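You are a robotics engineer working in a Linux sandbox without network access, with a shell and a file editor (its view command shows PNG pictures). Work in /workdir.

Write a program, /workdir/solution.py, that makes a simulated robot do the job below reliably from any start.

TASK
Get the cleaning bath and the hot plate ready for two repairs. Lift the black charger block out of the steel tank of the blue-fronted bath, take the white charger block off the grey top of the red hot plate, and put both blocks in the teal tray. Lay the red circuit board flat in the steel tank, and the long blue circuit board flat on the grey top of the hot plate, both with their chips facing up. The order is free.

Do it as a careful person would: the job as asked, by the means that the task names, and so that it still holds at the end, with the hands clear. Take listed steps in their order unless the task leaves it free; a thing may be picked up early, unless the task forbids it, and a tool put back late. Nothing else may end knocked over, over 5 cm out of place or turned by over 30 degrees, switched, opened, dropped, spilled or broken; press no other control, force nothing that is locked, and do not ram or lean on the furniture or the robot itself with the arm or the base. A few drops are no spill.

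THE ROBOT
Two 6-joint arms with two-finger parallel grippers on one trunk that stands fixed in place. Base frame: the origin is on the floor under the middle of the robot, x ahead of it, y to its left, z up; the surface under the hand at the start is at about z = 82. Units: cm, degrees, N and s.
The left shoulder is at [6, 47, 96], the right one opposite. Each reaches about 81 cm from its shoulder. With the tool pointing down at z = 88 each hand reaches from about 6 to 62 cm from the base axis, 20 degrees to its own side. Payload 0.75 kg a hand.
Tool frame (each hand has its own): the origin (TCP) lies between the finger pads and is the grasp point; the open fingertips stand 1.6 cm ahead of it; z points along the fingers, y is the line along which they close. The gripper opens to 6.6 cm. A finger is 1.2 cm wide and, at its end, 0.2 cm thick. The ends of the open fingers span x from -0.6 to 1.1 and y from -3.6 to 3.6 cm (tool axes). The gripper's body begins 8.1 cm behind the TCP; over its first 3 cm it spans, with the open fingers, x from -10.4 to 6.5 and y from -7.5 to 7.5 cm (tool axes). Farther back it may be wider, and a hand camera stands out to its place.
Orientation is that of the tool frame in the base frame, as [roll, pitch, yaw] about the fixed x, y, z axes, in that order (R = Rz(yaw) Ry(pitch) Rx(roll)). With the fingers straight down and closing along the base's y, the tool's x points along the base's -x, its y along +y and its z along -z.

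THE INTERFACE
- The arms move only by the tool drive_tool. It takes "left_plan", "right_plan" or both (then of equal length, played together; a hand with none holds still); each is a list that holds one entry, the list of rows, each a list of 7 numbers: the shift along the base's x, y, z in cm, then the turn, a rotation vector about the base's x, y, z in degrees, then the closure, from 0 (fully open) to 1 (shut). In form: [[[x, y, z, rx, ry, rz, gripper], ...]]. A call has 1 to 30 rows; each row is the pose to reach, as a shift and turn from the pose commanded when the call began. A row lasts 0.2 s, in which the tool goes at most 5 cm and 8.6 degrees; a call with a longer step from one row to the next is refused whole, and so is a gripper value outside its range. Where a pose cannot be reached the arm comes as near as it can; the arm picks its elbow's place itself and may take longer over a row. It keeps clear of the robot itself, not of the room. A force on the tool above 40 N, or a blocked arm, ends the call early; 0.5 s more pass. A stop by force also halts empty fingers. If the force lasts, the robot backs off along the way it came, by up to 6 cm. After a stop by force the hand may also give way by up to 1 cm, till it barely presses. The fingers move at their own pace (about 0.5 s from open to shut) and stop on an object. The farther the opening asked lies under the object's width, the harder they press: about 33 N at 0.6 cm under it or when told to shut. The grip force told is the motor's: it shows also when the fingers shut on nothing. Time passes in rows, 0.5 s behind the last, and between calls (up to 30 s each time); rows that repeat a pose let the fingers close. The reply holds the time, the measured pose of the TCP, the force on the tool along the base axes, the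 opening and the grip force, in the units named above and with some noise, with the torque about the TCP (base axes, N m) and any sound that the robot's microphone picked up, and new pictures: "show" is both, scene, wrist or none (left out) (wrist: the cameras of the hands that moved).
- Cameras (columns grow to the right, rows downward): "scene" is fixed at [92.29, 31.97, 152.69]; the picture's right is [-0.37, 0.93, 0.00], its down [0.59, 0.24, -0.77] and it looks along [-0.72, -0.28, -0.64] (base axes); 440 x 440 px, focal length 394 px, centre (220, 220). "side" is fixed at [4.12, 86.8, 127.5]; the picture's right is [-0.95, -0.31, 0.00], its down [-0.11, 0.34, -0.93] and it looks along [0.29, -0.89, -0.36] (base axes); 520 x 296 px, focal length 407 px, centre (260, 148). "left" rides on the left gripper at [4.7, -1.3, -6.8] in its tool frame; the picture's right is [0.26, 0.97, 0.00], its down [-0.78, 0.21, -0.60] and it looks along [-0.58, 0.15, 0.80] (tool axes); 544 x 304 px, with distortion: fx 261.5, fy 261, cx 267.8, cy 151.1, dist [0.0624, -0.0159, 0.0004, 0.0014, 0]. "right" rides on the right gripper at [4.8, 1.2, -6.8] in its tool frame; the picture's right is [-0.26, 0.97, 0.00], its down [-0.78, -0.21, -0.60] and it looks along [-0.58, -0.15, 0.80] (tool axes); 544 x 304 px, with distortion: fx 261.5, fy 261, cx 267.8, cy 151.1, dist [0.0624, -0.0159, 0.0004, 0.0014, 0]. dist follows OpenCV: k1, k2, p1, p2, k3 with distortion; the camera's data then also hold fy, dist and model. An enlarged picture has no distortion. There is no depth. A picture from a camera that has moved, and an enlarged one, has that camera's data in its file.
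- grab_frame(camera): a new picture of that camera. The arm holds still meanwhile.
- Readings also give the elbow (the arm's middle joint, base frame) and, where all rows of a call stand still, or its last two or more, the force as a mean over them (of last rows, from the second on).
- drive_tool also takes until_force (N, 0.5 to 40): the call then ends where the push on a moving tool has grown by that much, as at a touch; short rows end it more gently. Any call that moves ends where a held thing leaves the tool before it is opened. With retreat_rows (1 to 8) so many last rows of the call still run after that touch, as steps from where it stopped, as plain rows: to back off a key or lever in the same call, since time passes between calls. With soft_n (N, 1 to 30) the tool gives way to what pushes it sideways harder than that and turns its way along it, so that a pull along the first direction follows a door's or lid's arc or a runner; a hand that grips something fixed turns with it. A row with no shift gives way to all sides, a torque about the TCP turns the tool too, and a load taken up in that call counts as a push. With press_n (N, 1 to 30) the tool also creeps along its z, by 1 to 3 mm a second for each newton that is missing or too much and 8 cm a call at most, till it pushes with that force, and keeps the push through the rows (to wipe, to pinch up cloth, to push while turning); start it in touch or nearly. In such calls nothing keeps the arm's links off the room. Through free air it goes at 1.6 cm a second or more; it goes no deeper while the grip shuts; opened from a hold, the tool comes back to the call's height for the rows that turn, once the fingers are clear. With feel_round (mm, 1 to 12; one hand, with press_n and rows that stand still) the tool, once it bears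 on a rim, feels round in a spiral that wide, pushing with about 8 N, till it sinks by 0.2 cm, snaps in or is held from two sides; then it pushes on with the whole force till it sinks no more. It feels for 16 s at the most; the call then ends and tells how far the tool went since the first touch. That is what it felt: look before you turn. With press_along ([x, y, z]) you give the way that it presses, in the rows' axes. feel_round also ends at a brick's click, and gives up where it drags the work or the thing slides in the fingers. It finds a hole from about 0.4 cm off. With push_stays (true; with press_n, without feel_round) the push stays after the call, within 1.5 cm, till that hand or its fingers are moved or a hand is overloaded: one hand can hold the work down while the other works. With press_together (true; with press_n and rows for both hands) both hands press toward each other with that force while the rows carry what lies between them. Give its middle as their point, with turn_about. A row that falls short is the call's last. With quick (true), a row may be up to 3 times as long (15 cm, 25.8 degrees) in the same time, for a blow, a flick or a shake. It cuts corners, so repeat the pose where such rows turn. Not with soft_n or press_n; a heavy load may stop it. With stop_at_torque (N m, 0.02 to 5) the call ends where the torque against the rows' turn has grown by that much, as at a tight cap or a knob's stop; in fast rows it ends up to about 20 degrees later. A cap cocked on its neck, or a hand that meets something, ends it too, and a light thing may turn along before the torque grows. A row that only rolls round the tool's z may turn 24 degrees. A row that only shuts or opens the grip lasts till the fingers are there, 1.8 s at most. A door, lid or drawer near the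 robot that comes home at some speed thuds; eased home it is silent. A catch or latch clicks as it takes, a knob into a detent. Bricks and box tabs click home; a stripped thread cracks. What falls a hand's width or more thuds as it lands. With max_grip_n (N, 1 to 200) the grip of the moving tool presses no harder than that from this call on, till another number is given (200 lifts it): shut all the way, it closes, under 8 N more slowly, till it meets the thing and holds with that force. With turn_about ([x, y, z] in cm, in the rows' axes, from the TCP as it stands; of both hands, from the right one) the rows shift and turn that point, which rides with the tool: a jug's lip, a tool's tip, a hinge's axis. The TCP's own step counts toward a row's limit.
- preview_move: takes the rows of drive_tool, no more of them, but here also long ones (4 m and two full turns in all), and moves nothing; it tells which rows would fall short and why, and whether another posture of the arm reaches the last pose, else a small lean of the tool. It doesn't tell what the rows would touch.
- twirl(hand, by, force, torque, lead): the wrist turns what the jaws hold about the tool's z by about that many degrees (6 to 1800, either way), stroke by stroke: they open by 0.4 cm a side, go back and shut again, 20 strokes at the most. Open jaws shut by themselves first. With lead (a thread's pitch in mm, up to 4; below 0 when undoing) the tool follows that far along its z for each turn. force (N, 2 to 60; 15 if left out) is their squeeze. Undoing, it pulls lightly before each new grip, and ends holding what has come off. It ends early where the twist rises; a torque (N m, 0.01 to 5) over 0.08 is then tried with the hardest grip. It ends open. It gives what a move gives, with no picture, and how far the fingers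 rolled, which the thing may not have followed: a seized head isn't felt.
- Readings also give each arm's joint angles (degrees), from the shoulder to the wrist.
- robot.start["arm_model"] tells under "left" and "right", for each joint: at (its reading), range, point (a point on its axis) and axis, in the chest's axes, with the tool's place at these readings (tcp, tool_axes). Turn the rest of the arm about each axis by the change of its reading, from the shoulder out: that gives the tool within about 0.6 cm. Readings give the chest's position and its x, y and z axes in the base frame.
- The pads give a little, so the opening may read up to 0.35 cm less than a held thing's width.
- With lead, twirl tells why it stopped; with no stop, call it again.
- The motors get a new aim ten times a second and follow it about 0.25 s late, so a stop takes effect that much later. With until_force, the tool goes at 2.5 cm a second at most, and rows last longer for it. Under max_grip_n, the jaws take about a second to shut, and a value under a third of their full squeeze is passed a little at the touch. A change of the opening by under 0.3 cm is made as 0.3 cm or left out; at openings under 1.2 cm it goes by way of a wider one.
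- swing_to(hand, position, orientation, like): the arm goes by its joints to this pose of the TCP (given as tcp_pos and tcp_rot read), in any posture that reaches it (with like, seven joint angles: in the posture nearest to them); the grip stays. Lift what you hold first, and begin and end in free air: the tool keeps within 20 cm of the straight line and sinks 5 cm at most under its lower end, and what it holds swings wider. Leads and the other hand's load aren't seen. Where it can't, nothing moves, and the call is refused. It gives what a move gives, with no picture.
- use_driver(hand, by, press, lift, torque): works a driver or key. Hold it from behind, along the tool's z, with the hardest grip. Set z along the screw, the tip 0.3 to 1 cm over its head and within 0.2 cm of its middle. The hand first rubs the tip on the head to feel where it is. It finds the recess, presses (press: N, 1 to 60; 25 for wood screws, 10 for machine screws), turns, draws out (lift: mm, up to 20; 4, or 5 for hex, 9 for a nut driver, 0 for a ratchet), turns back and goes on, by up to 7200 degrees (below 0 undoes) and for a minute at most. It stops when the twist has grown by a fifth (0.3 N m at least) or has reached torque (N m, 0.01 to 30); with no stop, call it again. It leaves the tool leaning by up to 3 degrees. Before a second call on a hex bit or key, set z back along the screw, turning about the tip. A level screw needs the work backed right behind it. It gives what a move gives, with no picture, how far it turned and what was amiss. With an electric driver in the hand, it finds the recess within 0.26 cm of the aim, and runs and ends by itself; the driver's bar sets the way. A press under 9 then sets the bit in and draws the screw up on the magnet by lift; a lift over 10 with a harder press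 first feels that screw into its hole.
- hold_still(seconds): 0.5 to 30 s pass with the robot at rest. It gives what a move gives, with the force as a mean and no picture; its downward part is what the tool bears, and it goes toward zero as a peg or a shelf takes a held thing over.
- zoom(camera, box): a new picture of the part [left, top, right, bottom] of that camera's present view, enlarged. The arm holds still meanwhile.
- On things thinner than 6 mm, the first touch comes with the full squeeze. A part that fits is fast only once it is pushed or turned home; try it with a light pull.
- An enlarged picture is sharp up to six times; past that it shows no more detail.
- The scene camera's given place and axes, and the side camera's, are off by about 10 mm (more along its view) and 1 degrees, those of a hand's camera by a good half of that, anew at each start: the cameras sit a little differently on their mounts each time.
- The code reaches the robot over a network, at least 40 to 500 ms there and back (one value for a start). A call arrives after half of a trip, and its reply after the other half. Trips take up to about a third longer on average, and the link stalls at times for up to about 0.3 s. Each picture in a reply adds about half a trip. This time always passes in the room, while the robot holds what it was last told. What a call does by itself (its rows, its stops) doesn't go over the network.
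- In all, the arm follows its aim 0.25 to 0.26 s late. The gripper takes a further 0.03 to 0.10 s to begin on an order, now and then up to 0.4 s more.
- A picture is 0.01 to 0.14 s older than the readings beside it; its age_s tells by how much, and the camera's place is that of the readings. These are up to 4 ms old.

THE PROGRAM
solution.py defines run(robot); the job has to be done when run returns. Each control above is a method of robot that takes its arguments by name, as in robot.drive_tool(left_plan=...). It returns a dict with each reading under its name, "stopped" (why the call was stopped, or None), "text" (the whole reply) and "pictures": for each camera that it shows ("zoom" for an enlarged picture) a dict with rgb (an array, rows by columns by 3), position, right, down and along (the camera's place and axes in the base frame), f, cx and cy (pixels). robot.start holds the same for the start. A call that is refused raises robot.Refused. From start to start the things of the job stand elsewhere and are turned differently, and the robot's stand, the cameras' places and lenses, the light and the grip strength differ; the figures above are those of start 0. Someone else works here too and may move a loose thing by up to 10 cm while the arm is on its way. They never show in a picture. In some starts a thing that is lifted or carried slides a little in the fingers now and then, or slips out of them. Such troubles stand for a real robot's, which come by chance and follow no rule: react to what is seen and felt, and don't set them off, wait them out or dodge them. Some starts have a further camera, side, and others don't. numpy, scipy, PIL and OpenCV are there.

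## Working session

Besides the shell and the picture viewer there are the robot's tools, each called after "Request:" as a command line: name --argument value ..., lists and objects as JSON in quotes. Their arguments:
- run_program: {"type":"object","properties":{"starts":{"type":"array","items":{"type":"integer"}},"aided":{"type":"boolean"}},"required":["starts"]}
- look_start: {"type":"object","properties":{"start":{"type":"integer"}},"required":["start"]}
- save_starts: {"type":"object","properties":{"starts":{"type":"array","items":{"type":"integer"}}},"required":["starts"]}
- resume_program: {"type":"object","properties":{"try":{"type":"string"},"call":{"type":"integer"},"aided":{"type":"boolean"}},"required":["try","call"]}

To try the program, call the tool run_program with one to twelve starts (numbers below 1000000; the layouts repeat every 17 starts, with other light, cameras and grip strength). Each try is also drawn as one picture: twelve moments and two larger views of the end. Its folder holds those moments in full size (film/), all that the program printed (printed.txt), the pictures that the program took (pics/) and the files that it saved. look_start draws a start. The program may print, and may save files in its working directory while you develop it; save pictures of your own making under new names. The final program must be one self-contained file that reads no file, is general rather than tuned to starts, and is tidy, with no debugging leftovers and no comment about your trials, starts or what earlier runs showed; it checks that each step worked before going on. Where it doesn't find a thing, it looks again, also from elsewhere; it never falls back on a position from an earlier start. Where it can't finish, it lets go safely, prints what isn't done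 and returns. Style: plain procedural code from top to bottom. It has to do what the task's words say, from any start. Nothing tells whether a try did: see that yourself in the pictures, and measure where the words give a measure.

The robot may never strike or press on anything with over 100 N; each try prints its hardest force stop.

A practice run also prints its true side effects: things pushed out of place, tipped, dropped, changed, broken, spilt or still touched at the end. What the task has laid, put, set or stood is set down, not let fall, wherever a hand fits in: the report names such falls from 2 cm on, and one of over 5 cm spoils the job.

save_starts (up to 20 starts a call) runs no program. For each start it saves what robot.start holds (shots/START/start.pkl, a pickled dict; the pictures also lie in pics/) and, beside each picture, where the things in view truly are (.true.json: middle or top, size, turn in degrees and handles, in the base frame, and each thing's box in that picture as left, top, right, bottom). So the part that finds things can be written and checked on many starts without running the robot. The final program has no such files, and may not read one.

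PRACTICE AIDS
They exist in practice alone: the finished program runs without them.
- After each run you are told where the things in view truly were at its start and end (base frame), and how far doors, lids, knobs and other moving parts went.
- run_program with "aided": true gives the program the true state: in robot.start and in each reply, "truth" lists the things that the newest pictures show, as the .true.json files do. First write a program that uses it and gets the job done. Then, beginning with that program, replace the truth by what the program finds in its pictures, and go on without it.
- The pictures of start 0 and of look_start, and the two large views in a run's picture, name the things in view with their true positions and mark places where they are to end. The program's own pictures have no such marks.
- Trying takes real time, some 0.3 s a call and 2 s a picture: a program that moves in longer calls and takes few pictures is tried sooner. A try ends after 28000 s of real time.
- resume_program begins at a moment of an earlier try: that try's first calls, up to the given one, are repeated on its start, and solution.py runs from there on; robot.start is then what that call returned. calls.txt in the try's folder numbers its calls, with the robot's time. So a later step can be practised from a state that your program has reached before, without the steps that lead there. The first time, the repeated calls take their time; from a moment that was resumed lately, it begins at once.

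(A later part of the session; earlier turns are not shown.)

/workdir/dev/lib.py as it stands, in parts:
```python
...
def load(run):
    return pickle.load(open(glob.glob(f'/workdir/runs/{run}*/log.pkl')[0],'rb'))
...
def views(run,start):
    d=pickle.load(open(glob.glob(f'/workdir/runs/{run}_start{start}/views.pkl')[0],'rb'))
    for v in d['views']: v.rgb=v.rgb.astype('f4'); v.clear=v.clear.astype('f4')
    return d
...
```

```bash
cd /workdir && for s in 0 1 2 3 4 5 10 15; do echo "== $s"; grep -B2 -E "opening (3\.6|3\.0) |TEXT" runs/009_start$s/printed.txt | grep -v '^--' | cut -c1-330; done
```

```text
== 0
[122   246]     steer (38.5,40.9,94.2|0) err [ 0.03 -0.06 -0.01  0.08  0.15  0.13] F [1.6, 1.3, 7.2]
[123   250]     steer (38.5,40.9,91.7|0) err [ 0.09 -0.07  0.1  -0.16 -0.43 -0.55] F [0.8, -1.0, 9.5]
[124   251]     opening 3.0 gap 3.89 29.4 (38.6,41.1,91.7|-0)
[167   333]     steer (27.7,6.3,82.9|-92) err [-0.   -0.22  0.17 -0.18 -0.35  0.01] F [0.1, -0.1, 6.5]
[168   336]     steer (27.7,6.3,81.7|-92) err [ 0.06 -0.26  0.75 -0.79 -0.32 -0.01] F [0.4, -5.4, 18.3]
[169   338]     opening 3.6 gap 4.49 28.6 (28.0,6.0,82.4|-92)
[200   404]     steer (41.3,-25.5,94.2|54) err [-0.07 -0.14 -0.13 -0.23  0.5  -0.38] F [-4.2, -3.4, 4.5]
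[201   408]     steer (42.2,-24.2,91.7|54) err [-0.06 -0.12  0.16  0.33  0.   -0.19] F [-13.6, -7.3, 4.5]
[202   409]     opening 3.0 gap 3.91 30.9 (42.3,-24.2,91.8|54)
[229   463]     steer (27.9,-6.9,82.9|169) err [-0.04 -0.03 -0.07  0.11  0.09  0.45] F [1.8, 3.8, 5.4]
[230   465]     steer (27.9,-6.9,81.7|169) err [ 0.01  0.08  0.79  0.27 -0.05  0.23] F [-4.5, -10.5, 14.2]
[231   467]     opening 3.6 gap 4.63 32.6 (28.0,-6.5,82.4|169)
== 1
[100   186]     steer (40.7,32.5,94.2|-2) err [-0.1  -0.05 -0.03  0.03  0.24 -0.19] F [0.1, -0.5, 5.1]
[101   189]     steer (40.7,32.5,91.7|-2) err [ 0.05  0.05  0.07 -0.    0.03  0.35] F [2.3, -2.5, 6.1]
[102   191]     opening 3.0 gap 3.9 28.7 (40.7,32.6,91.6|-2)
[128   239]     steer (31.2,6.4,82.9|-126) err [-0.06  0.05 -0.22 -0.03 -0.04 -0.11] F [-1.0, 2.9, 2.3]
[129   241]     steer (31.2,6.4,81.7|-126) err [-0.04  0.03  0.84  0.01 -0.17  0.1 ] F [-2.4, 4.6, 14.9]
[130   243]     opening 3.6 gap 4.48 28.9 (31.2,6.4,82.5|-126)
[166   321]     steer (40.0,-32.8,94.2|123) err [-0.05 -0.01  0.02  0.17  0.16  0.03] F [2.8, -0.4, 5.0]
[167   324]     steer (39.3,-31.8,91.7|123) err [ 0.02  0.09  0.1  -0.15 -0.15 -0.21] F [3.1, -0.1, 6.0]
[168   326]     opening 3.0 gap 3.9 28.7 (39.4,-31.6,91.7|123)
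[195   372]     steer (32.9,-12.8,82.9|68) err [-0.07  0.01 -0.03 -0.03  0.11 -0.07] F [-0.1, 1.2, 5.5]
[196   373]     steer (32.9,-12.8,81.7|68) err [ 0.04  0.04  0.36  0.17  0.05 -0.12] F [0.6, 1.0, 14.2]
[197   375]     opening 3.6 gap 4.51 29.3 (32.9,-12.6,82.0|68)
== 2
[ 98   169]     steer (39.5,30.6,94.2|1) err [ 0.03 -0.12  0.16  0.1   0.09 -0.04] F [2.4, -0.2, 6.5]
[ 99   172]     steer (39.5,30.6,91.7|1) err [-0.05 -0.07 -0.02  0.04 -0.03 -0.01] F [2.6, -0.5, 6.7]
[100   174]     opening 3.0 gap 3.92 30.4 (39.4,30.5,91.5|1)
[129   220]     steer (28.2,7.1,82.9|-72) err [ 0.03 -0.03  0.11 -0.03 -0.19 -0.17] F [1.4, -2.1, 5.8]
[130   222]     steer (28.2,7.1,81.7|-72) err [ 0.02 -0.03  0.36 -0.02 -0.22 -0.44] F [3.1, -5.4, 16.9]
[131   223]     opening 3.6 gap 4.49 29.0 (27.8,6.9,82.0|-72)
[162   281]     steer (39.1,-31.9,94.2|57) err [ 0.01 -0.07 -0.02 -0.11  0.03  0.19] F [1.2, -0.8, 5.3]
[163   284]     steer (39.5,-31.2,91.7|57) err [-0.04  0.16 -0.1  -0.1   0.08  0.42] F [1.3, -1.2, 6.0]
[164   286]     opening 3.0 gap 3.91 29.6 (39.5,-31.0,91.5|57)
[192   329]     steer (27.9,-7.8,82.9|62) err [-0.07  0.02  0.01  0.05 -0.23  0.26] F [0.7, 1.6, 5.9]
[193   331]     steer (27.9,-7.8,81.7|62) err [-0.24 -0.05  0.23 -0.26  0.42 -0.12] F [-2.7, -3.0, 11.7]
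[194   332]     opening 3.6 gap 4.49 30.6 (28.1,-8.0,81.8|62)
[195   336] !! TEXT ['stopped in row 11 (right hand): the held thing left the tool; the commanded pose is now the measured one']
[209   354]     steer (27.6,-8.3,82.9|62) err [-0.01  0.06  0.02  0.1  -0.38 -0.33] F [1.6, 2.1, 5.8]
[210   356]     steer (27.6,-8.3,81.7|62) err [-0.04  0.11  0.21  0.33 -0.34  0.32] F [-1.3, 0.8, 11.2]
[211   358]     opening 3.6 gap 4.49 30.5 (27.6,-8.3,81.9|62)
== 3
[100   173]     steer (36.8,32.8,94.2|-3) err [-0.05 -0.01 -0.02  0.15  0.09 -0.19] F [0.3, -1.5, 7.0]
[101   176]     steer (36.8,32.8,91.7|-3) err [ 0.16 -0.01  0.19  0.08 -0.31  0.56] F [4.6, -3.6, 17.4]
[102   178]     opening 3.0 gap 3.9 29.8 (37.3,33.3,91.9|-2)
[130   221]     steer (26.7,4.1,82.9|-88) err [ 0.05 -0.1   0.12 -0.07 -0.14  0.01] F [1.0, -2.8, 5.4]
[131   223]     steer (26.7,4.1,81.7|-88) err [ 0.04  0.03  0.56 -0.17 -0.26 -0.14] F [2.4, -5.8, 19.0]
[132   225]     opening 3.6 gap 4.49 29.2 (26.4,4.0,82.2|-88)
[183   328]     steer (35.7,-28.1,94.2|69) err [-0.01  0.   -0.01 -0.06  0.16 -0.27] F [0.4, -0.6, 6.4]
[184   331]     steer (36.2,-27.0,91.7|69) err [ 0.01 -0.14  0.02  0.13  0.25 -0.02] F [0.4, -2.1, 8.3]
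[185   333]     opening 3.0 gap 3.9 30.1 (36.2,-27.1,91.6|69)
[212   384]     steer (30.6,-9.4,82.9|-179) err [ 0.02  0.    0.06 -0.13 -0.02 -0.17] F [1.9, 2.5, 4.8]
[213   386]     steer (30.6,-9.4,81.7|-179) err [ 0.09  0.1   0.8   0.57 -0.24  0.3 ] F [0.6, 3.0, 20.9]
[214   388]     opening 3.6 gap 4.56 32.7 (30.7,-9.2,82.4|-179)
== 4
[100   188]     steer (35.8,27.9,94.2|-2) err [-0.   -0.01  0.13 -0.16 -0.17 -0.03] F [1.3, -0.3, 6.5]
[101   191]     steer (35.8,27.9,91.7|-2) err [ 0.   -0.08  0.09 -0.12 -0.09 -0.03] F [2.3, -0.5, 6.4]
[102   193]     opening 3.0 gap 3.9 29.3 (35.8,27.8,91.6|-2)
[130   240]     steer (26.9,3.7,82.9|-107) err [-0.04 -0.02 -0.04  0.2   0.07 -0.18] F [1.7, -3.2, 5.8]
[131   242]     steer (26.9,3.7,81.7|-107) err [ 0.03 -0.11  0.75 -0.02  0.02 -0.26] F [1.6, -6.5, 18.6]
[132   244]     opening 3.6 gap 4.49 30.8 (26.8,3.5,82.4|-107)
[173   332]     steer (38.2,-30.8,94.2|-63) err [-0.01  0.04  0.08  0.13 -0.13 -0.01] F [2.5, 3.4, 8.0]
[174   336]     steer (38.4,-31.2,91.7|-63) err [-0.11  0.01 -0.07  0.05  0.35 -0.03] F [-1.8, 1.4, 6.9]
[175   337]     opening 3.0 gap 3.9 29.8 (38.3,-31.2,91.6|-63)
[203   394]     steer (31.9,-15.6,82.9|-24) err [ 0.03 -0.01 -0.05 -0.11 -0.09  0.33] F [0.9, 2.7, 6.0]
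[204   396]     steer (31.9,-15.6,81.7|-24) err [ 0.11  0.01  0.79  0.16 -0.23  0.31] F [-2.3, 0.1, 21.0]
[205   397] !! TEXT ['stops so far: 1, the hardest at 40 N', 'stopped in row 1 (right hand): the force on the tool passed its limit at 40 N (the readings are from after the stop); the commanded pose is now the measured one']
== 5
[124   227]     steer (34.7,33.1,94.2|-0) err [ 0.01 -0.06  0.09  0.03  0.17 -0.3 ] F [1.4, 0.3, 6.6]
[125   230]     steer (34.7,33.1,91.7|-0) err [-0.07 -0.1   0.03 -0.21 -0.2  -0.54] F [1.2, -0.4, 7.2]
[126   232]     opening 3.0 gap 3.9 30.3 (34.7,33.0,91.6|-1)
[155   281]     steer (30.2,10.7,82.9|-84) err [ 0.02 -0.12  0.04 -0.1  -0.15 -0.2 ] F [2.2, -3.2, 6.6]
[156   283]     steer (30.2,10.7,81.7|-84) err [-0.07 -0.07  0.4  -0.56  0.22  0.16] F [4.4, -7.3, 16.0]
[157   285]     opening 3.6 gap 4.5 29.3 (30.0,10.6,82.0|-84)
[158   288] put red board grip [-0.07  0.    0.  ] cost 0.8
[160   292] !! TEXT ['heard: thud', 'stopped in row 5 (left hand): the held thing left the tool; the commanded pose is now the measured one']
[194   355]     steer (27.1,13.6,82.9|-62) err [ 0.06 -0.05  0.01 -0.16  0.03 -0.29] F [1.7, -1.0, 7.0]
[195   357]     steer (27.1,13.6,81.7|-62) err [ 0.   -0.01  0.42  0.08  0.19  0.09] F [2.0, -0.3, 17.3]
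[196   359]     opening 3.6 gap 4.5 29.7 (26.7,13.3,82.0|-62)
[197   362] put red board grip [-0.06  0.    0.  ] cost 0.8
[199   368] !! TEXT ['stopped in row 13 (left hand): the held thing left the tool; the commanded pose is now the measured one']
[220   410]     steer (38.1,-32.6,94.2|-54) err [ 0.01 -0.01  0.05  0.05 -0.1  -0.08] F [0.7, 1.4, 7.0]
[221   413]     steer (38.5,-33.3,91.7|-54) err [ 0.04 -0.05  0.11  0.04 -0.27 -0.35] F [-0.2, 3.5, 14.3]
[222   414] !! TEXT ['stops so far: 1, the hardest at 40 N', 'stopped in row 1 (right hand): the force on the tool passed its limit at 40 N (the readings are from after the stop); the commanded pose is now the measured one']
== 10
[ 99   163]     steer (35.9,33.0,94.2|-4) err [ 0.02 -0.07  0.23 -0.09 -0.18  0.07] F [1.0, -0.5, 6.5]
[100   166]     steer (35.9,33.0,91.7|-4) err [ 0.06  0.06  0.15  0.07 -0.02  0.09] F [1.3, -0.6, 6.5]
[101   168]     opening 3.0 gap 3.89 29.7 (35.9,33.1,91.7|-4)
[135   224]     steer (27.1,8.0,82.9|-116) err [-0.12  0.06 -0.06  0.45  0.18  0.02] F [-2.2, 1.3, 4.6]
[136   226]     steer (27.1,8.0,81.7|-116) err [-0.05  0.03  0.72 -0.13 -0.1  -0.05] F [0.1, -1.9, 20.6]
[137   228]     opening 3.6 gap 4.49 29.4 (26.9,8.0,82.4|-116)
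[168   282]     steer (40.5,-30.2,94.2|3) err [-0.01 -0.04 -0.04  0.23  0.11  0.29] F [2.3, 2.1, 6.3]
[169   285]     steer (40.9,-30.2,91.7|3) err [ 0.09 -0.18  0.    0.11 -0.41 -0.37] F [2.0, 0.8, 6.7]
[170   286]     opening 3.0 gap 3.89 29.6 (41.0,-30.4,91.6|3)
[213   359]     steer (36.5,-11.2,82.9|-0) err [ 0.1   0.11  0.03  0.16 -0.01  0.12] F [-5.5, -6.9, 2.9]
[214   361]     steer (36.5,-11.2,81.7|-0) err [ 0.23  0.27  0.58  0.74 -0.53  0.12] F [3.5, 4.1, 10.7]
[215   362]     opening 3.6 gap 4.49 30.2 (36.8,-11.1,82.2|-0)
== 15
[105   202]     steer (36.2,27.4,94.2|-0) err [ 0.1  -0.02  0.09  0.08 -0.15  0.32] F [1.7, -1.0, 6.7]
[106   205]     steer (36.2,27.4,91.7|-0) err [ 0.07  0.06 -0.1  -0.06 -0.1   0.3 ] F [1.0, -1.8, 6.6]
[107   207]     opening 3.0 gap 3.93 30.7 (36.2,27.5,91.5|0)
[154   300]     steer (26.9,6.2,82.9|-33) err [ 0.05 -0.03  0.04 -0.18 -0.16  0.1 ] F [0.8, -1.3, 5.8]
[155   302]     steer (26.9,6.2,81.7|-33) err [ 0.04 -0.01  0.6  -0.3  -0.22  0.24] F [3.7, -8.4, 18.3]
[156   304]     opening 3.6 gap 4.49 29.5 (27.0,6.3,82.3|-33)
[191   373]     steer (32.6,-30.2,94.2|25) err [ 0.09  0.03  0.12 -0.11 -0.18 -0.32] F [1.1, 0.7, 6.8]
[192   377]     steer (32.6,-30.2,91.7|25) err [ 0.06 -0.09  0.17  0.06 -0.04 -0.12] F [4.5, 3.3, 16.0]
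[193   378]     opening 3.0 gap 3.9 30.1 (32.5,-30.1,91.8|25)
[235   463]     steer (28.8,-13.3,82.9|0) err [-0.04  0.03 -0.12  0.06  0.08  0.38] F [1.5, 3.1, 5.4]
[236   465]     steer (28.8,-13.3,81.7|0) err [ 0.01  0.03  0.97  0.05 -0.03  0.06] F [-5.6, -6.9, 20.2]
[237   467]     opening 3.6 gap 4.5 29.6 (28.9,-13.5,82.6|-0)
```

```bash
cd /workdir && python3 - <<'E'
import pickle
exec(open('dev/off.py').read())
d=pickle.load(open('runs/009_start4/views.pkl','rb'))
for c,r,kw in d['log']:
    if 201<=c<=207:
        print(c,kw if c>=204 and c<=205 else '', '\n', r['text'])
E
```

```text
201  
 clock: 391.2
left_tcp_pos: [23.27, 36.18, 112.48]
left_tcp_rot: [179.2, 1.1, -179.0]
left_force: [0.1, -0.4, 0.1]
left_mean force: [0.19, 0.06, 0.0]
left_ft_torque: [-0.03, 0.06, 0.0]
left_finger_gap: 6.59
left_finger_force: 0.1
left_joint angles: [33.3, -28.2, 0.0, 104.3, -1.3, 103.4, 33.9]
left_elbow: [-1.4, 51.89, 125.31]
right_tcp_pos: [31.7, -16.99, 85.93]
right_tcp_rot: [-176.9, 0.9, 156.0]
right_force: [-3.1, -4.8, 2.3]
right_mean force: [-3.59, -3.05, 2.73]
right_ft_torque: [0.32, -0.27, -0.03]
right_finger_gap: 5.69
right_finger_force: 0.1
right_joint angles: [50.3, 19.1, 0.0, 104.4, -2.0, 59.3, 75.4]
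right_elbow: [15.91, -35.08, 122.4]
right joints allow a turn about the tool's z of: [100.0, -250.0]
chest position: [0.01, -0.02, 96.0]
chest axes: [[1.0, 0.0, 0.0], [0.0, 1.0, 0.0], [0.0, 0.0, 1.0]]
202  
 clock: 392.6
left_tcp_pos: [23.27, 36.18, 112.48]
left_tcp_rot: [179.2, 1.1, -179.0]
left_force: [0.4, -0.7, -0.4]
left_ft_torque: [0.03, 0.03, -0.01]
left_finger_gap: 6.59
left_finger_force: 0.0
left_joint angles: [33.3, -28.2, 0.0, 104.3, -1.3, 103.4, 33.9]
left_elbow: [-1.4, 51.89, 125.31]
right_tcp_pos: [31.92, -16.85, 85.21]
right_tcp_rot: [-177.1, 1.0, 156.4]
right_force: [1.4, 3.8, 6.9]
right_ft_torque: [-0.29, 0.27, -0.11]
right_finger_gap: 5.69
right_finger_force: 0.0
right_joint angles: [50.2, 20.1, 0.0, 104.4, -2.0, 58.1, 74.9]
right_elbow: [16.2, -34.81, 122.08]
right joints allow a turn about the tool's z of: [100.0, -250.0]
chest position: [0.01, -0.02, 96.0]
chest axes: [[1.0, 0.0, 0.0], [0.0, 1.0, 0.0], [0.0, 0.0, 1.0]]
203  
 clock: 394.1
left_tcp_pos: [23.27, 36.18, 112.48]
left_tcp_rot: [179.2, 1.1, -179.0]
left_force: [-0.4, 0.3, 0.4]
left_ft_torque: [0.03, -0.02, -0.02]
left_finger_gap: 6.59
left_finger_force: 0.2
left_joint angles: [33.3, -28.2, 0.0, 104.3, -1.3, 103.4, 33.9]
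left_elbow: [-1.4, 51.89, 125.31]
right_tcp_pos: [31.89, -17.02, 84.16]
right_tcp_rot: [-176.8, 0.9, 156.8]
right_force: [0.9, 2.7, 6.0]
right_ft_torque: [-0.27, 0.2, -0.06]
right_finger_gap: 5.69
right_finger_force: 0.0
right_joint angles: [50.0, 21.2, 0.0, 105.0, -2.0, 56.6, 74.4]
right_elbow: [16.49, -34.39, 121.79]
right joints allow a turn about the tool's z of: [100.0, -250.0]
chest position: [0.01, -0.02, 96.0]
chest axes: [[1.0, 0.0, 0.0], [0.0, 1.0, 0.0], [0.0, 0.0, 1.0]]
204 {'right_plan': [[[-0.0061334405666571, 0.0020075460939175116, -0.2405460554931551, 0.021236421156285455, 0.0182978719182858, -0.0660981803283883, 0.13636363636363646], [-0.012268685919131883, 0.00401399496305288, -0.48109249654525854, 0.042493397779524995, 0.036571887991758034, -0.13219635295346518, 0.13636363636363646], [-0.018405737997071014, 0.006019349658402007, -0.7216393231303897, 0.06377091683861331, 0.05482203697758393, -0.1982945101719186, 0.13636363636363646], [-0.024544598735111833, 0.008023613234151128, -0.9621865352225285, 0.08506896530312387, 0.07304830763210497, -0.2643926442804201, 0.13636363636363646], [-0.03068527006291788, 0.01002678874770524, -1.2027341327955838, 0.1063875301433074, 0.09125068871083077, -0.3304907475756088, 0.13636363636363646], [-0.03068527006291788, 0.01002678874770524, -1.2027341327955838, 0.1063875301433074, 0.09125068871083077, -0.3304907475756088, 0.13636363636363646]]]} 
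 clock: 396.1
left_tcp_pos: [23.27, 36.18, 112.48]
left_tcp_rot: [179.2, 1.1, -179.0]
left_force: [-0.3, -0.5, -0.5]
left_ft_torque: [0.01, -0.01, -0.03]
left_finger_gap: 6.59
left_finger_force: 0.1
left_joint angles: [33.3, -28.2, 0.0, 104.3, -1.3, 103.4, 33.9]
left_elbow: [-1.4, 51.89, 125.31]
right_tcp_pos: [31.95, -17.0, 83.74]
right_tcp_rot: [-177.1, 0.9, 156.8]
right_force: [-2.3, 0.1, 21.0]
right_ft_torque: [0.2, 0.25, 0.12]
right_finger_gap: 5.58
right_finger_force: 0.0
right_joint angles: [50.0, 21.6, 0.0, 105.3, -2.0, 55.6, 74.3]
right_elbow: [16.6, -34.31, 121.72]
right joints allow a turn about the tool's z of: [100.0, -250.0]
chest position: [-0.02, -0.03, 96.0]
chest axes: [[1.0, 0.0, 0.0004], [0.0, 1.0, 0.0001], [-0.0004, -0.0001, 1.0]]
205 {'right_plan': [[[0.0, 0.0, 0.0, 0.0, 0.0, 0.0, 0.4545454545454546], [0.0, 0.0, 0.0, 0.0, 0.0, 0.0, 0.4545454545454546], [0.0, 0.0, 0.0, 0.0, 0.0, 0.0, 0.4545454545454546], [0.0, 0.0, 0.0, 0.0, 0.0, 0.0, 0.4545454545454546]]]} 
 clock: 397.1
left_tcp_pos: [23.27, 36.18, 112.48]
left_tcp_rot: [179.2, 1.1, -179.0]
left_force: [0.0, -0.5, -0.1]
left_mean force: [0.62, -0.15, -0.5]
left_ft_torque: [-0.01, -0.05, -0.01]
left_finger_gap: 6.59
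left_finger_force: 0.1
left_joint angles: [33.3, -28.2, 0.0, 104.3, -1.3, 103.4, 33.9]
left_elbow: [-1.5, 51.91, 125.3]
right_tcp_pos: [31.97, -16.88, 83.73]
right_tcp_rot: [-177.4, 0.9, 156.7]
right_force: [-3.9, -5.8, -0.9]
right_mean force: [-1.83, -0.22, 20.29]
right_ft_torque: [0.38, -0.23, 0.06]
right_finger_gap: 4.49
right_finger_force: 30.8
right_joint angles: [50.0, 21.6, 0.0, 105.4, -1.8, 55.3, 74.4]
right_elbow: [16.6, -34.31, 121.72]
right joints allow a turn about the tool's z of: [100.0, -250.0]
chest position: [0.01, -0.02, 96.0]
chest axes: [[1.0, 0.0, 0.0], [0.0, 1.0, 0.0], [0.0, 0.0, 1.0]]
stops so far: 1, the hardest at 40 N
stopped in row 1 (right hand): the force on the tool passed its limit at 40 N (the readings are from after the stop); the commanded pose is now the measured one
206  
 clock: 398.6
left_tcp_pos: [23.27, 36.18, 112.48]
left_tcp_rot: [179.2, 1.1, -179.0]
left_force: [0.4, -0.8, 0.1]
left_ft_torque: [-0.03, -0.04, -0.04]
left_finger_gap: 6.59
left_finger_force: 0.2
left_joint angles: [33.3, -28.2, 0.0, 104.3, -1.3, 103.4, 33.9]
left_elbow: [-1.5, 51.91, 125.3]
right_tcp_pos: [31.83, -17.17, 86.47]
right_tcp_rot: [-175.6, 0.5, 156.5]
right_force: [-1.0, -1.8, -9.5]
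right_ft_torque: [0.3, -0.31, 0.02]
right_finger_gap: 4.49
right_finger_force: 30.6
right_joint angles: [50.0, 19.1, 0.0, 103.1, -1.9, 61.8, 74.5]
right_elbow: [15.89, -35.21, 122.39]
right joints allow a turn about the tool's z of: [100.0, -250.0]
chest position: [0.01, -0.02, 96.0]
chest axes: [[1.0, 0.0, 0.0], [0.0, 1.0, 0.0], [0.0, 0.0, 1.0]]
stops so far: 1, the hardest at 40 N
207  
 clock: 404.2
left_tcp_pos: [23.27, 36.18, 112.49]
left_tcp_rot: [179.2, 1.1, -179.0]
left_force: [0.5, -0.3, -0.2]
left_mean force: [0.34, -0.23, 0.31]
left_ft_torque: [-0.02, -0.03, -0.05]
left_finger_gap: 6.59
left_finger_force: 0.1
left_joint angles: [33.3, -28.2, 0.0, 104.3, -1.3, 103.4, 33.9]
left_elbow: [-1.5, 51.91, 125.3]
right_tcp_pos: [30.04, -19.38, 95.87]
right_tcp_rot: [-179.7, -4.4, -130.2]
right_force: [12.0, 12.6, -0.3]
right_mean force: [11.73, 12.24, 0.58]
right_ft_torque: [0.0, 0.03, -0.04]
right_finger_gap: 4.49
right_finger_force: 30.4
right_joint angles: [49.2, 7.1, 0.0, 100.9, -0.4, 76.5, -0.6]
right_elbow: [12.3, -39.71, 124.97]
right joints allow a turn about the tool's z of: [170.0, -170.0]
chest position: [0.01, -0.02, 96.0]
chest axes: [[1.0, 0.0, 0.0], [0.0, 1.0, 0.0], [0.0, 0.0, 1.0]]
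stops so far: 1, the hardest at 40 N
```

```bash
cd /workdir && grep -v "^ *$" runs/009_start5/printed.txt | cut -c1-200 | awk '/find red board/{n++} /DELIVERED black/{f=1} f' | head -150 | grep -v "steer" | head -90
```

```text
[144   264] DELIVERED black charger (42.5,11.4,82.4|-94)
[145   268]     travel left (28.0,14.5,95.0|-56) -> (28.0,14.5,95.0|-56) err [-0.06  0.1  -0.58  0.74  1.56  0.08] gap 6.6
[147   269]   find red board v[35] r14 1.02/1.00 (30.4,11.0,82.0|95) 0.1s
[147   269] grip 4.3 (array([0., 0., 0.]), np.float64(180.0), np.float64(0.0)) 5.699999999999999 0.0s
[148   272]     travel left (30.4,11.0,89.5|-85) -> (30.4,11.0,89.5|-85) err [-0.08  0.22  0.71 -0.42  0.92  0.46] gap 6.6
[150   274]   find red board v[36] r2.0 0.71/0.62 (30.2,10.8,82.0|95) 0.0s
[152   276]   find red board v[37] r2.0 0.76/0.68 (30.2,10.7,82.0|96) 0.0s
[153   278]     opening 5.7 gap 5.7 0.0 (30.1,10.8,84.7|-85)
[157   285]     opening 3.6 gap 4.5 29.3 (30.0,10.6,82.0|-84)
[158   288] put red board grip [-0.07  0.    0.  ] cost 0.8
[160   292] !! TEXT ['heard: thud', 'stopped in row 5 (left hand): the held thing left the tool; the commanded pose is now the measured one']
red board: the left hand was stopped: stopped in row 5 (left hand): the held thing left the tool; the commanded pose is now the measured one
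[161   294]     opening 5.6 gap 5.61 0.2 (32.3,18.0,99.8|-56)
[163   298]     opening 6.6 gap 6.6 0.2 (32.4,18.1,105.6|-56)
[163   298] let go
[164   300]     travel left (29.5,21.3,95.0|-48) -> (29.5,21.3,104.0|-48) err [ 0.23 -0.16 -0.29  0.44  0.69 -0.15] gap 6.6
[166   302]   find red board v[38] r14 0.97/0.95 (31.8,16.2,82.0|117) 0.1s
[166   302] grip inf None None 0.0s
[166   302] slide 5.5 (31.8,16.2,82.5|60) [-4.33 -2.5   0.  ] 0.2s
[167   308]     travel left (29.7,12.7,89.5|60) -> (29.7,12.7,89.5|60) err [-0.02  0.34  0.43  1.99  0.09 -0.23] gap 6.6
[169   310]   find red board v[39] r2.0 0.88/0.70 (31.9,15.9,82.0|118) 0.1s
[171   313]   find red board v[40] r2.0 0.82/0.65 (31.9,15.9,82.0|119) 0.0s
[172   315]     opening 0.0 gap 0.0 25.9 (31.2,14.9,84.5|61)
[178   328]     opening 6.6 gap 6.6 0.0 (27.3,13.8,87.5|60)
[179   334]     travel left (25.3,17.0,95.0|-57) -> (25.3,17.0,100.0|-57) err [-0.12  0.01  0.46 -0.45 -0.27  0.12] gap 6.6
[181   335]   find red board v[41] r14 0.95/0.72 (27.3,13.7,82.0|117) 0.1s
[183   340]     travel left (23.1,13.5,95.0|3) -> (23.1,13.5,95.0|3) err [ 0.07  0.14  0.67  0.48 -0.9  -0.25] gap 6.6
[185   341]   find red board v[42] r14 1.00/1.00 (27.3,13.7,82.0|117) 0.1s
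[185   341] grip 1.1 (array([0., 0., 0.]), np.float64(180.0), np.float64(0.0)) 6.6 0.0s
[187   346]     travel left (27.3,13.7,89.5|-63) -> (27.3,13.7,91.5|-63) err [-0.04 -0.07  0.62 -0.57 -0.4   0.16] gap 6.6
[190   350]   find red board v[43] r2.0 0.70/0.62 (27.1,13.7,82.0|116) 0.0s
[192   352]   find red board v[44] r2.0 0.79/0.68 (27.1,13.6,82.0|118) 0.0s
[192   352]     opening 6.6 gap 6.6 0.1 (27.2,13.8,84.7|-64)
[196   359]     opening 3.6 gap 4.5 29.7 (26.7,13.3,82.0|-62)
[197   362] put red board grip [-0.06  0.    0.  ] cost 0.8
[199   368] !! TEXT ['stopped in row 13 (left hand): the held thing left the tool; the commanded pose is now the measured one']
red board: the left hand was stopped: stopped in row 13 (left hand): the held thing left the tool; the commanded pose is now the measured one
[200   370]     opening 5.6 gap 5.58 0.0 (36.5,32.4,100.2|-1)
[202   374]     opening 6.6 gap 6.57 0.0 (36.6,32.4,105.8|-1)
[202   374] let go
[203   376]     travel left (32.7,34.2,104.2|-26) -> (32.7,34.2,104.2|-26) err [ 0.17 -0.01 -0.28  0.28  0.85  0.16] gap 6.57
[205   377]   find red board v[45] r14 0.79/0.95 (36.3,30.0,91.2|178) 0.1s
[205   377] DELIVERED red board (36.3,30.0,91.2|178)
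[207   382]     travel left (22.0,36.0,110.0|-0) -> (22.0,36.0,110.0|-0) err [ 0.41 -0.21  0.19  0.18 -0.23 -0.15] gap 6.57
[208   386]     travel right (35.0,-4.6,104.0|56) -> (35.0,-4.6,104.0|56) err [-0.09 -0.25  0.17 -0.11  0.97 -0.18] gap 6.6
[210   388]   find tray v[46] r14 0.68/0.88 (42.0,5.7,82.0|-7) 0.1s
[211   392]     travel right (36.3,-30.7,106.3|28) -> (36.3,-30.7,106.3|28) err [ 0.27  0.3  -0.44  0.01  1.32 -0.09] gap 6.6
[213   393]   find white charger v[47] r14 0.72/1.00 (38.5,-33.9,91.2|-54) 1.0s
[213   393] grip 3.2 (array([0.  , 0.  , 0.45]), np.float64(-0.0), np.float64(18.0)) 6.6 3.9s
[214   402]     travel right (36.8,-31.4,100.8|-54) -> (36.8,-31.4,100.8|-54) err [-0.19 -0.02  0.66  0.2  -0.55  0.29] gap 6.6
[216   405]   find white charger v[48] r2.0 0.68/0.78 (38.5,-33.3,91.2|127) 0.1s
[218   407]   find white charger v[49] r2.0 0.55/1.00 (38.5,-33.3,91.2|-54) 0.1s
[218   407]     opening 6.6 gap 6.6 0.1 (37.8,-32.2,95.9|-54)
[222   414] !! TEXT ['stops so far: 1, the hardest at 40 N', 'stopped in row 1 (right hand): the force on the tool passed its limit at 40 N (the readings are from after the stop); the commanded pose i
white charger: the right hand was stopped: stopped in row 1 (right hand): the force on the tool passed its limit at 40 N (the readings are from after the stop); the commanded pose is now the measured 
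[224   423]     travel right (34.6,-34.9,106.3|23) -> (34.6,-34.9,106.3|23) err [ 0.03  0.02 -0.12  0.62  0.96 -0.12] gap 3.9
[226   424]   find white charger v[50] r14 0.39/0.81 (33.9,-24.3,91.2|-180) 0.9s
[227   428]     travel right (29.9,-22.8,106.3|-21) -> (29.9,-22.8,106.3|-21) err [ 0.1  -0.16  0.04  0.32 -0.04  0.11] gap 3.9
[229   429]   find white charger v[51] r14 0.55/0.84 (22.0,-36.8,82.0|90) 0.9s
[229   429] grip 8.1 (array([0.7 , 0.  , 0.45]), np.float64(180.0), np.float64(18.0)) 5.1 0.9s
[229   429] slide 7.0 (22.0,-36.8,84.6|-90) [0.  3.5 0. ] 0.3s
[230   435]     travel right (22.0,-33.1,91.6|-90) -> (22.0,-33.1,91.6|-90) err [ 0.13  0.08  0.58 -0.24 -0.68  0.02] gap 3.9
[232   437]   find white charger v[52] r2.0 0.31/0.90 (22.4,-38.4,82.0|-168) 0.1s
[232   437] NOT CONFIRMED white charger
[234   445]     travel right (18.4,-39.0,97.1|33) -> (18.4,-39.0,97.1|33) err [ 0.03 -0.06  0.06  0.41  1.03 -0.16] gap 3.9
[236   446]   find white charger v[53] r14 0.42/1.00 (32.1,-34.5,91.2|91) 0.7s
[238   454]     travel right (28.6,-32.1,106.3|-34) -> (28.6,-32.1,106.3|-34) err [-0.15 -0.14  0.14  0.13  0.07  0.23] gap 3.9
[240   455]   find white charger v[54] r14 0.71/1.00 (21.9,-43.1,82.0|90) 0.9s
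[240   455] grip 11.2 (array([-0.7 ,  0.  ,  0.45]), np.float64(180.0), np.float64(32.0)) 6.6 0.3s
[240   455] slide 6.2 (21.9,-43.1,84.6|150) [9. 0. 0.] 0.5s
[242   467]     travel right (24.1,-44.3,91.6|150) -> (24.1,-44.3,91.6|150) err [ 0.09  0.07  0.65 -0.57  0.61  0.26] gap 3.9
[244   470]   find white charger v[55] r2.0 0.38/0.95 (20.5,-43.1,82.0|74) 0.1s
[244   470] NOT CONFIRMED white charger
[246   479]     travel right (17.8,-44.1,97.1|14) -> (17.8,-44.1,97.1|14) err [-0.04 -0.05  0.24  0.84 -0.15 -0.07] gap 3.9
[248   480]   find white charger v[56] r14 0.44/0.62 (21.5,-34.6,82.0|1) 0.6s
[249   483]     travel right (17.6,-33.0,97.1|-21) -> (17.6,-33.0,97.1|-21) err [-0.2  -0.29  0.21  0.05 -0.01 -0.07] gap 3.9
[251   485]   find white charger v[57] r14 0.37/0.94 (24.0,-37.8,82.0|-117) 0.6s
[253   494]     travel right (23.8,-42.0,97.1|87) -> (23.8,-42.0,97.1|87) err [-0.19  0.06  0.01 -0.    1.99 -0.14] gap 3.9
[255   495]   find white charger v[58] r14 0.42/0.44 (26.0,-44.4,82.0|-91) 0.6s
[257   504]     travel right (21.9,-43.1,97.1|-18) -> (21.9,-43.1,97.1|-18) err [0.12 0.05 0.15 0.52 0.34 0.28] gap 3.9
[259   505]   find white charger v[59] r14 0.36/1.00 (25.0,-42.9,82.0|-103) 0.7s
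[261   516]     travel right (23.6,-46.9,97.1|114) -> (23.6,-46.9,97.1|114) err [-0.09  0.03 -0.04 -0.22  2.22 -0.04] gap 3.9
[263   517]   find white charger v[60] r14 0.36/0.32 (22.4,-49.6,82.0|-85) 0.6s
[265   531]     travel right (21.6,-38.8,97.1|-86) -> (21.6,-38.8,97.1|-86) err [ 0.05 -0.01 -0.   -0.61  0.34  0.2 ] gap 3.9
[267   532]   find white charger v[61] r14 0.46/0.42 (21.6,-37.9,82.0|89) 0.5s
[269   543]     travel right (19.2,-41.3,97.1|55) -> (19.2,-41.3,97.1|55) err [ 0.25  0.11  0.43  0.52  0.69 -0.64] gap 3.9
[271   545]   find white charger v[62] r14 0.42/1.00 (24.6,-44.0,82.0|-85) 0.7s
[272   548]     travel right (20.4,-44.6,97.1|9) -> (20.4,-44.6,97.1|9) err [-0.12 -0.    0.27  0.81  0.17  0.39] gap 3.9
[274   550]   find white charger v[63] r14 0.41/0.90 (26.9,-55.5,82.0|-88) 0.7s
[275   554]     travel right (26.3,-51.4,97.1|-82) -> (26.3,-51.4,97.1|-82) err [-0.29  0.24  0.16  0.08  0.34  0.32] gap 3.9
```

```bash
cd /workdir && python3 - <<'E'
import pickle
exec(open('dev/off.py').read())
d=pickle.load(open('runs/009_start5/views.pkl','rb'))
for c,r,kw in d['log']:
    if 218<=c<=224 or 156<=c<=161 or 195<=c<=200:
        h=list(kw)[0].split('_')[0]
        print(c,r['clock'],len(kw[h+'_plan'][0]),np.array(kw[h+'_plan'][0][-1]),r[h+'_tcp_pos'],r[h+'_tcp_rot'],r[h+'_force'],r.get(h+'_mean force'),r[h+'_finger_gap'],r[h+'_finger_force'])
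print([ (t['name'],t.get('middle'),t.get('turn')) for t in d['truth']])
for v in d['views']:
    if 215<=v.call<=226: print(v.index,v.call,[(t['name'],t.get('middle'),t.get('turn')) for t in v.truth if 'white' in t['name'] or 'plate' in t['name']])
E
```

```text
156 283.0 7 [-0.02  0.12 -1.29  0.1   0.15  0.2   0.14] [29.86, 9.99, 83.75] [-179.0, 0.9, 97.3] [4.4, -7.3, 16.0] None 5.73 0.0
157 284.7 4 [0.   0.   0.   0.   0.   0.   0.45] [29.67, 9.97, 83.72] [-179.0, 0.8, 97.1] [-1.4, 1.2, 14.2] [-0.42, -0.87, 13.7] 4.5 29.3
158 287.6 11 [-0.1   0.03  5.65 -0.35  0.95 -0.5   0.45] [29.42, 10.57, 87.03] [-177.5, -1.4, 97.3] [0.8, -0.4, -7.6] None 4.5 28.6
159 290.3 10 [-0.05 -0.03 13.44 -0.09  0.12 -0.59  0.45] [29.75, 10.0, 100.47] [-177.0, -1.1, 96.5] [0.9, -0.6, -9.2] None 4.5 28.5
160 292.4 15 [ 7.28 23.56 -0.01  1.    1.12 87.13  0.45] [32.31, 17.46, 101.36] [-177.7, -1.7, 124.2] [-0.1, 0.9, -1.0] None 3.63 0.0
161 294.1 4 [0.   0.   0.   0.   0.   0.   0.15] [32.28, 17.43, 101.37] [-177.6, -1.6, 124.2] [-3.4, 2.0, -3.1] [-2.98, 2.68, -2.44] 5.61 0.2
195 357.3 7 [-0.05  0.05 -1.26  0.16 -0.03  0.29  0.  ] [27.04, 13.08, 83.73] [-179.1, -0.3, 119.3] [2.0, -0.3, 17.3] None 6.57 0.0
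196 359.0 4 [0.   0.   0.   0.   0.   0.   0.45] [26.66, 12.83, 83.71] [-179.1, -0.1, 119.3] [0.9, -1.8, 18.7] [0.92, -3.3, 18.1] 4.5 29.7
197 361.9 11 [ 0.07  0.04  5.65 -0.96 -0.25 -0.52  0.45] [26.65, 13.47, 87.25] [-179.1, -1.6, 119.0] [0.3, -0.2, -9.1] None 4.5 29.8
198 364.8 11 [-0.06 -0.04 13.7  -0.11  0.16 -0.61  0.45] [26.95, 12.97, 100.8] [-178.9, -1.5, 118.4] [-0.4, -0.5, -9.0] None 4.5 30.0
199 368.5 15 [10.18 20.53 -0.24  0.56  0.61 65.07  0.45] [36.64, 32.12, 101.75] [-179.8, -1.3, 179.3] [1.7, -1.2, 0.1] None 3.57 0.0
200 370.2 4 [0.   0.   0.   0.   0.   0.   0.15] [36.6, 32.13, 101.77] [-179.9, -1.5, 179.3] [-3.1, 2.1, -1.8] [-4.83, 2.4, -3.13] 5.58 0.0
219 408.6 3 [ 0.15 -0.21 -0.86  0.11 -0.03 -0.49  0.  ] [37.68, -33.85, 96.58] [-176.9, 19.9, 130.4] [0.1, 2.7, 6.4] None 6.6 0.2
220 409.9 3 [ 0.08 -0.2  -0.83  0.19 -0.08 -0.29  0.  ] [37.75, -34.06, 95.81] [-177.2, 19.8, 130.0] [0.7, 1.4, 7.0] None 6.6 0.1
221 413.0 12 [ 0.47 -0.66 -2.6  -0.05  0.1   0.08  0.  ] [38.2, -34.73, 93.35] [-177.3, 19.8, 129.9] [-0.2, 3.5, 14.3] None 6.6 0.2
222 414.0 4 [0.   0.   0.   0.   0.   0.   0.55] [38.12, -34.88, 93.31] [-176.9, 19.7, 129.9] [0.6, 0.7, 3.4] [-2.67, 2.28, 14.22] 3.9 29.3
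223 415.9 6 [ 0.06 -0.03  6.   -0.15 -0.1  -0.49  0.55] [38.13, -34.92, 98.37] [-175.4, 19.7, 130.4] [0.2, -0.7, -9.5] None 3.9 30.0
224 422.6 30 [-3.82 -0.7   7.86  5.2  22.93 74.83  0.55] [34.4, -35.59, 107.05] [-177.9, -2.6, -154.9] [-5.4, -1.2, -6.5] [-7.11, -2.04, -8.34] 3.9 30.6
[('wall charger', None, None), ('job tray', None, None), ('wall charger', None, None), ('logic board', None, None), ('ultrasonic bath tank', None, None), ('logic board', None, None), ('preheater plate', None, None), ('ultrasonic bath', None, None), ('mended lead left half', None, None), ('mended lead left plug', None, None), ('sleeved splice', None, None), ('preheater heat dial', None, None), ('preheater', None, None), ('mended lead right half', None, None), ('preheater power switch', None, None), ('mended lead right plug', None, None)]
48 216 [('preheater plate', None, None)]
49 218 [('preheater plate', None, None)]
50 226 [('preheater plate', None, None)]
```

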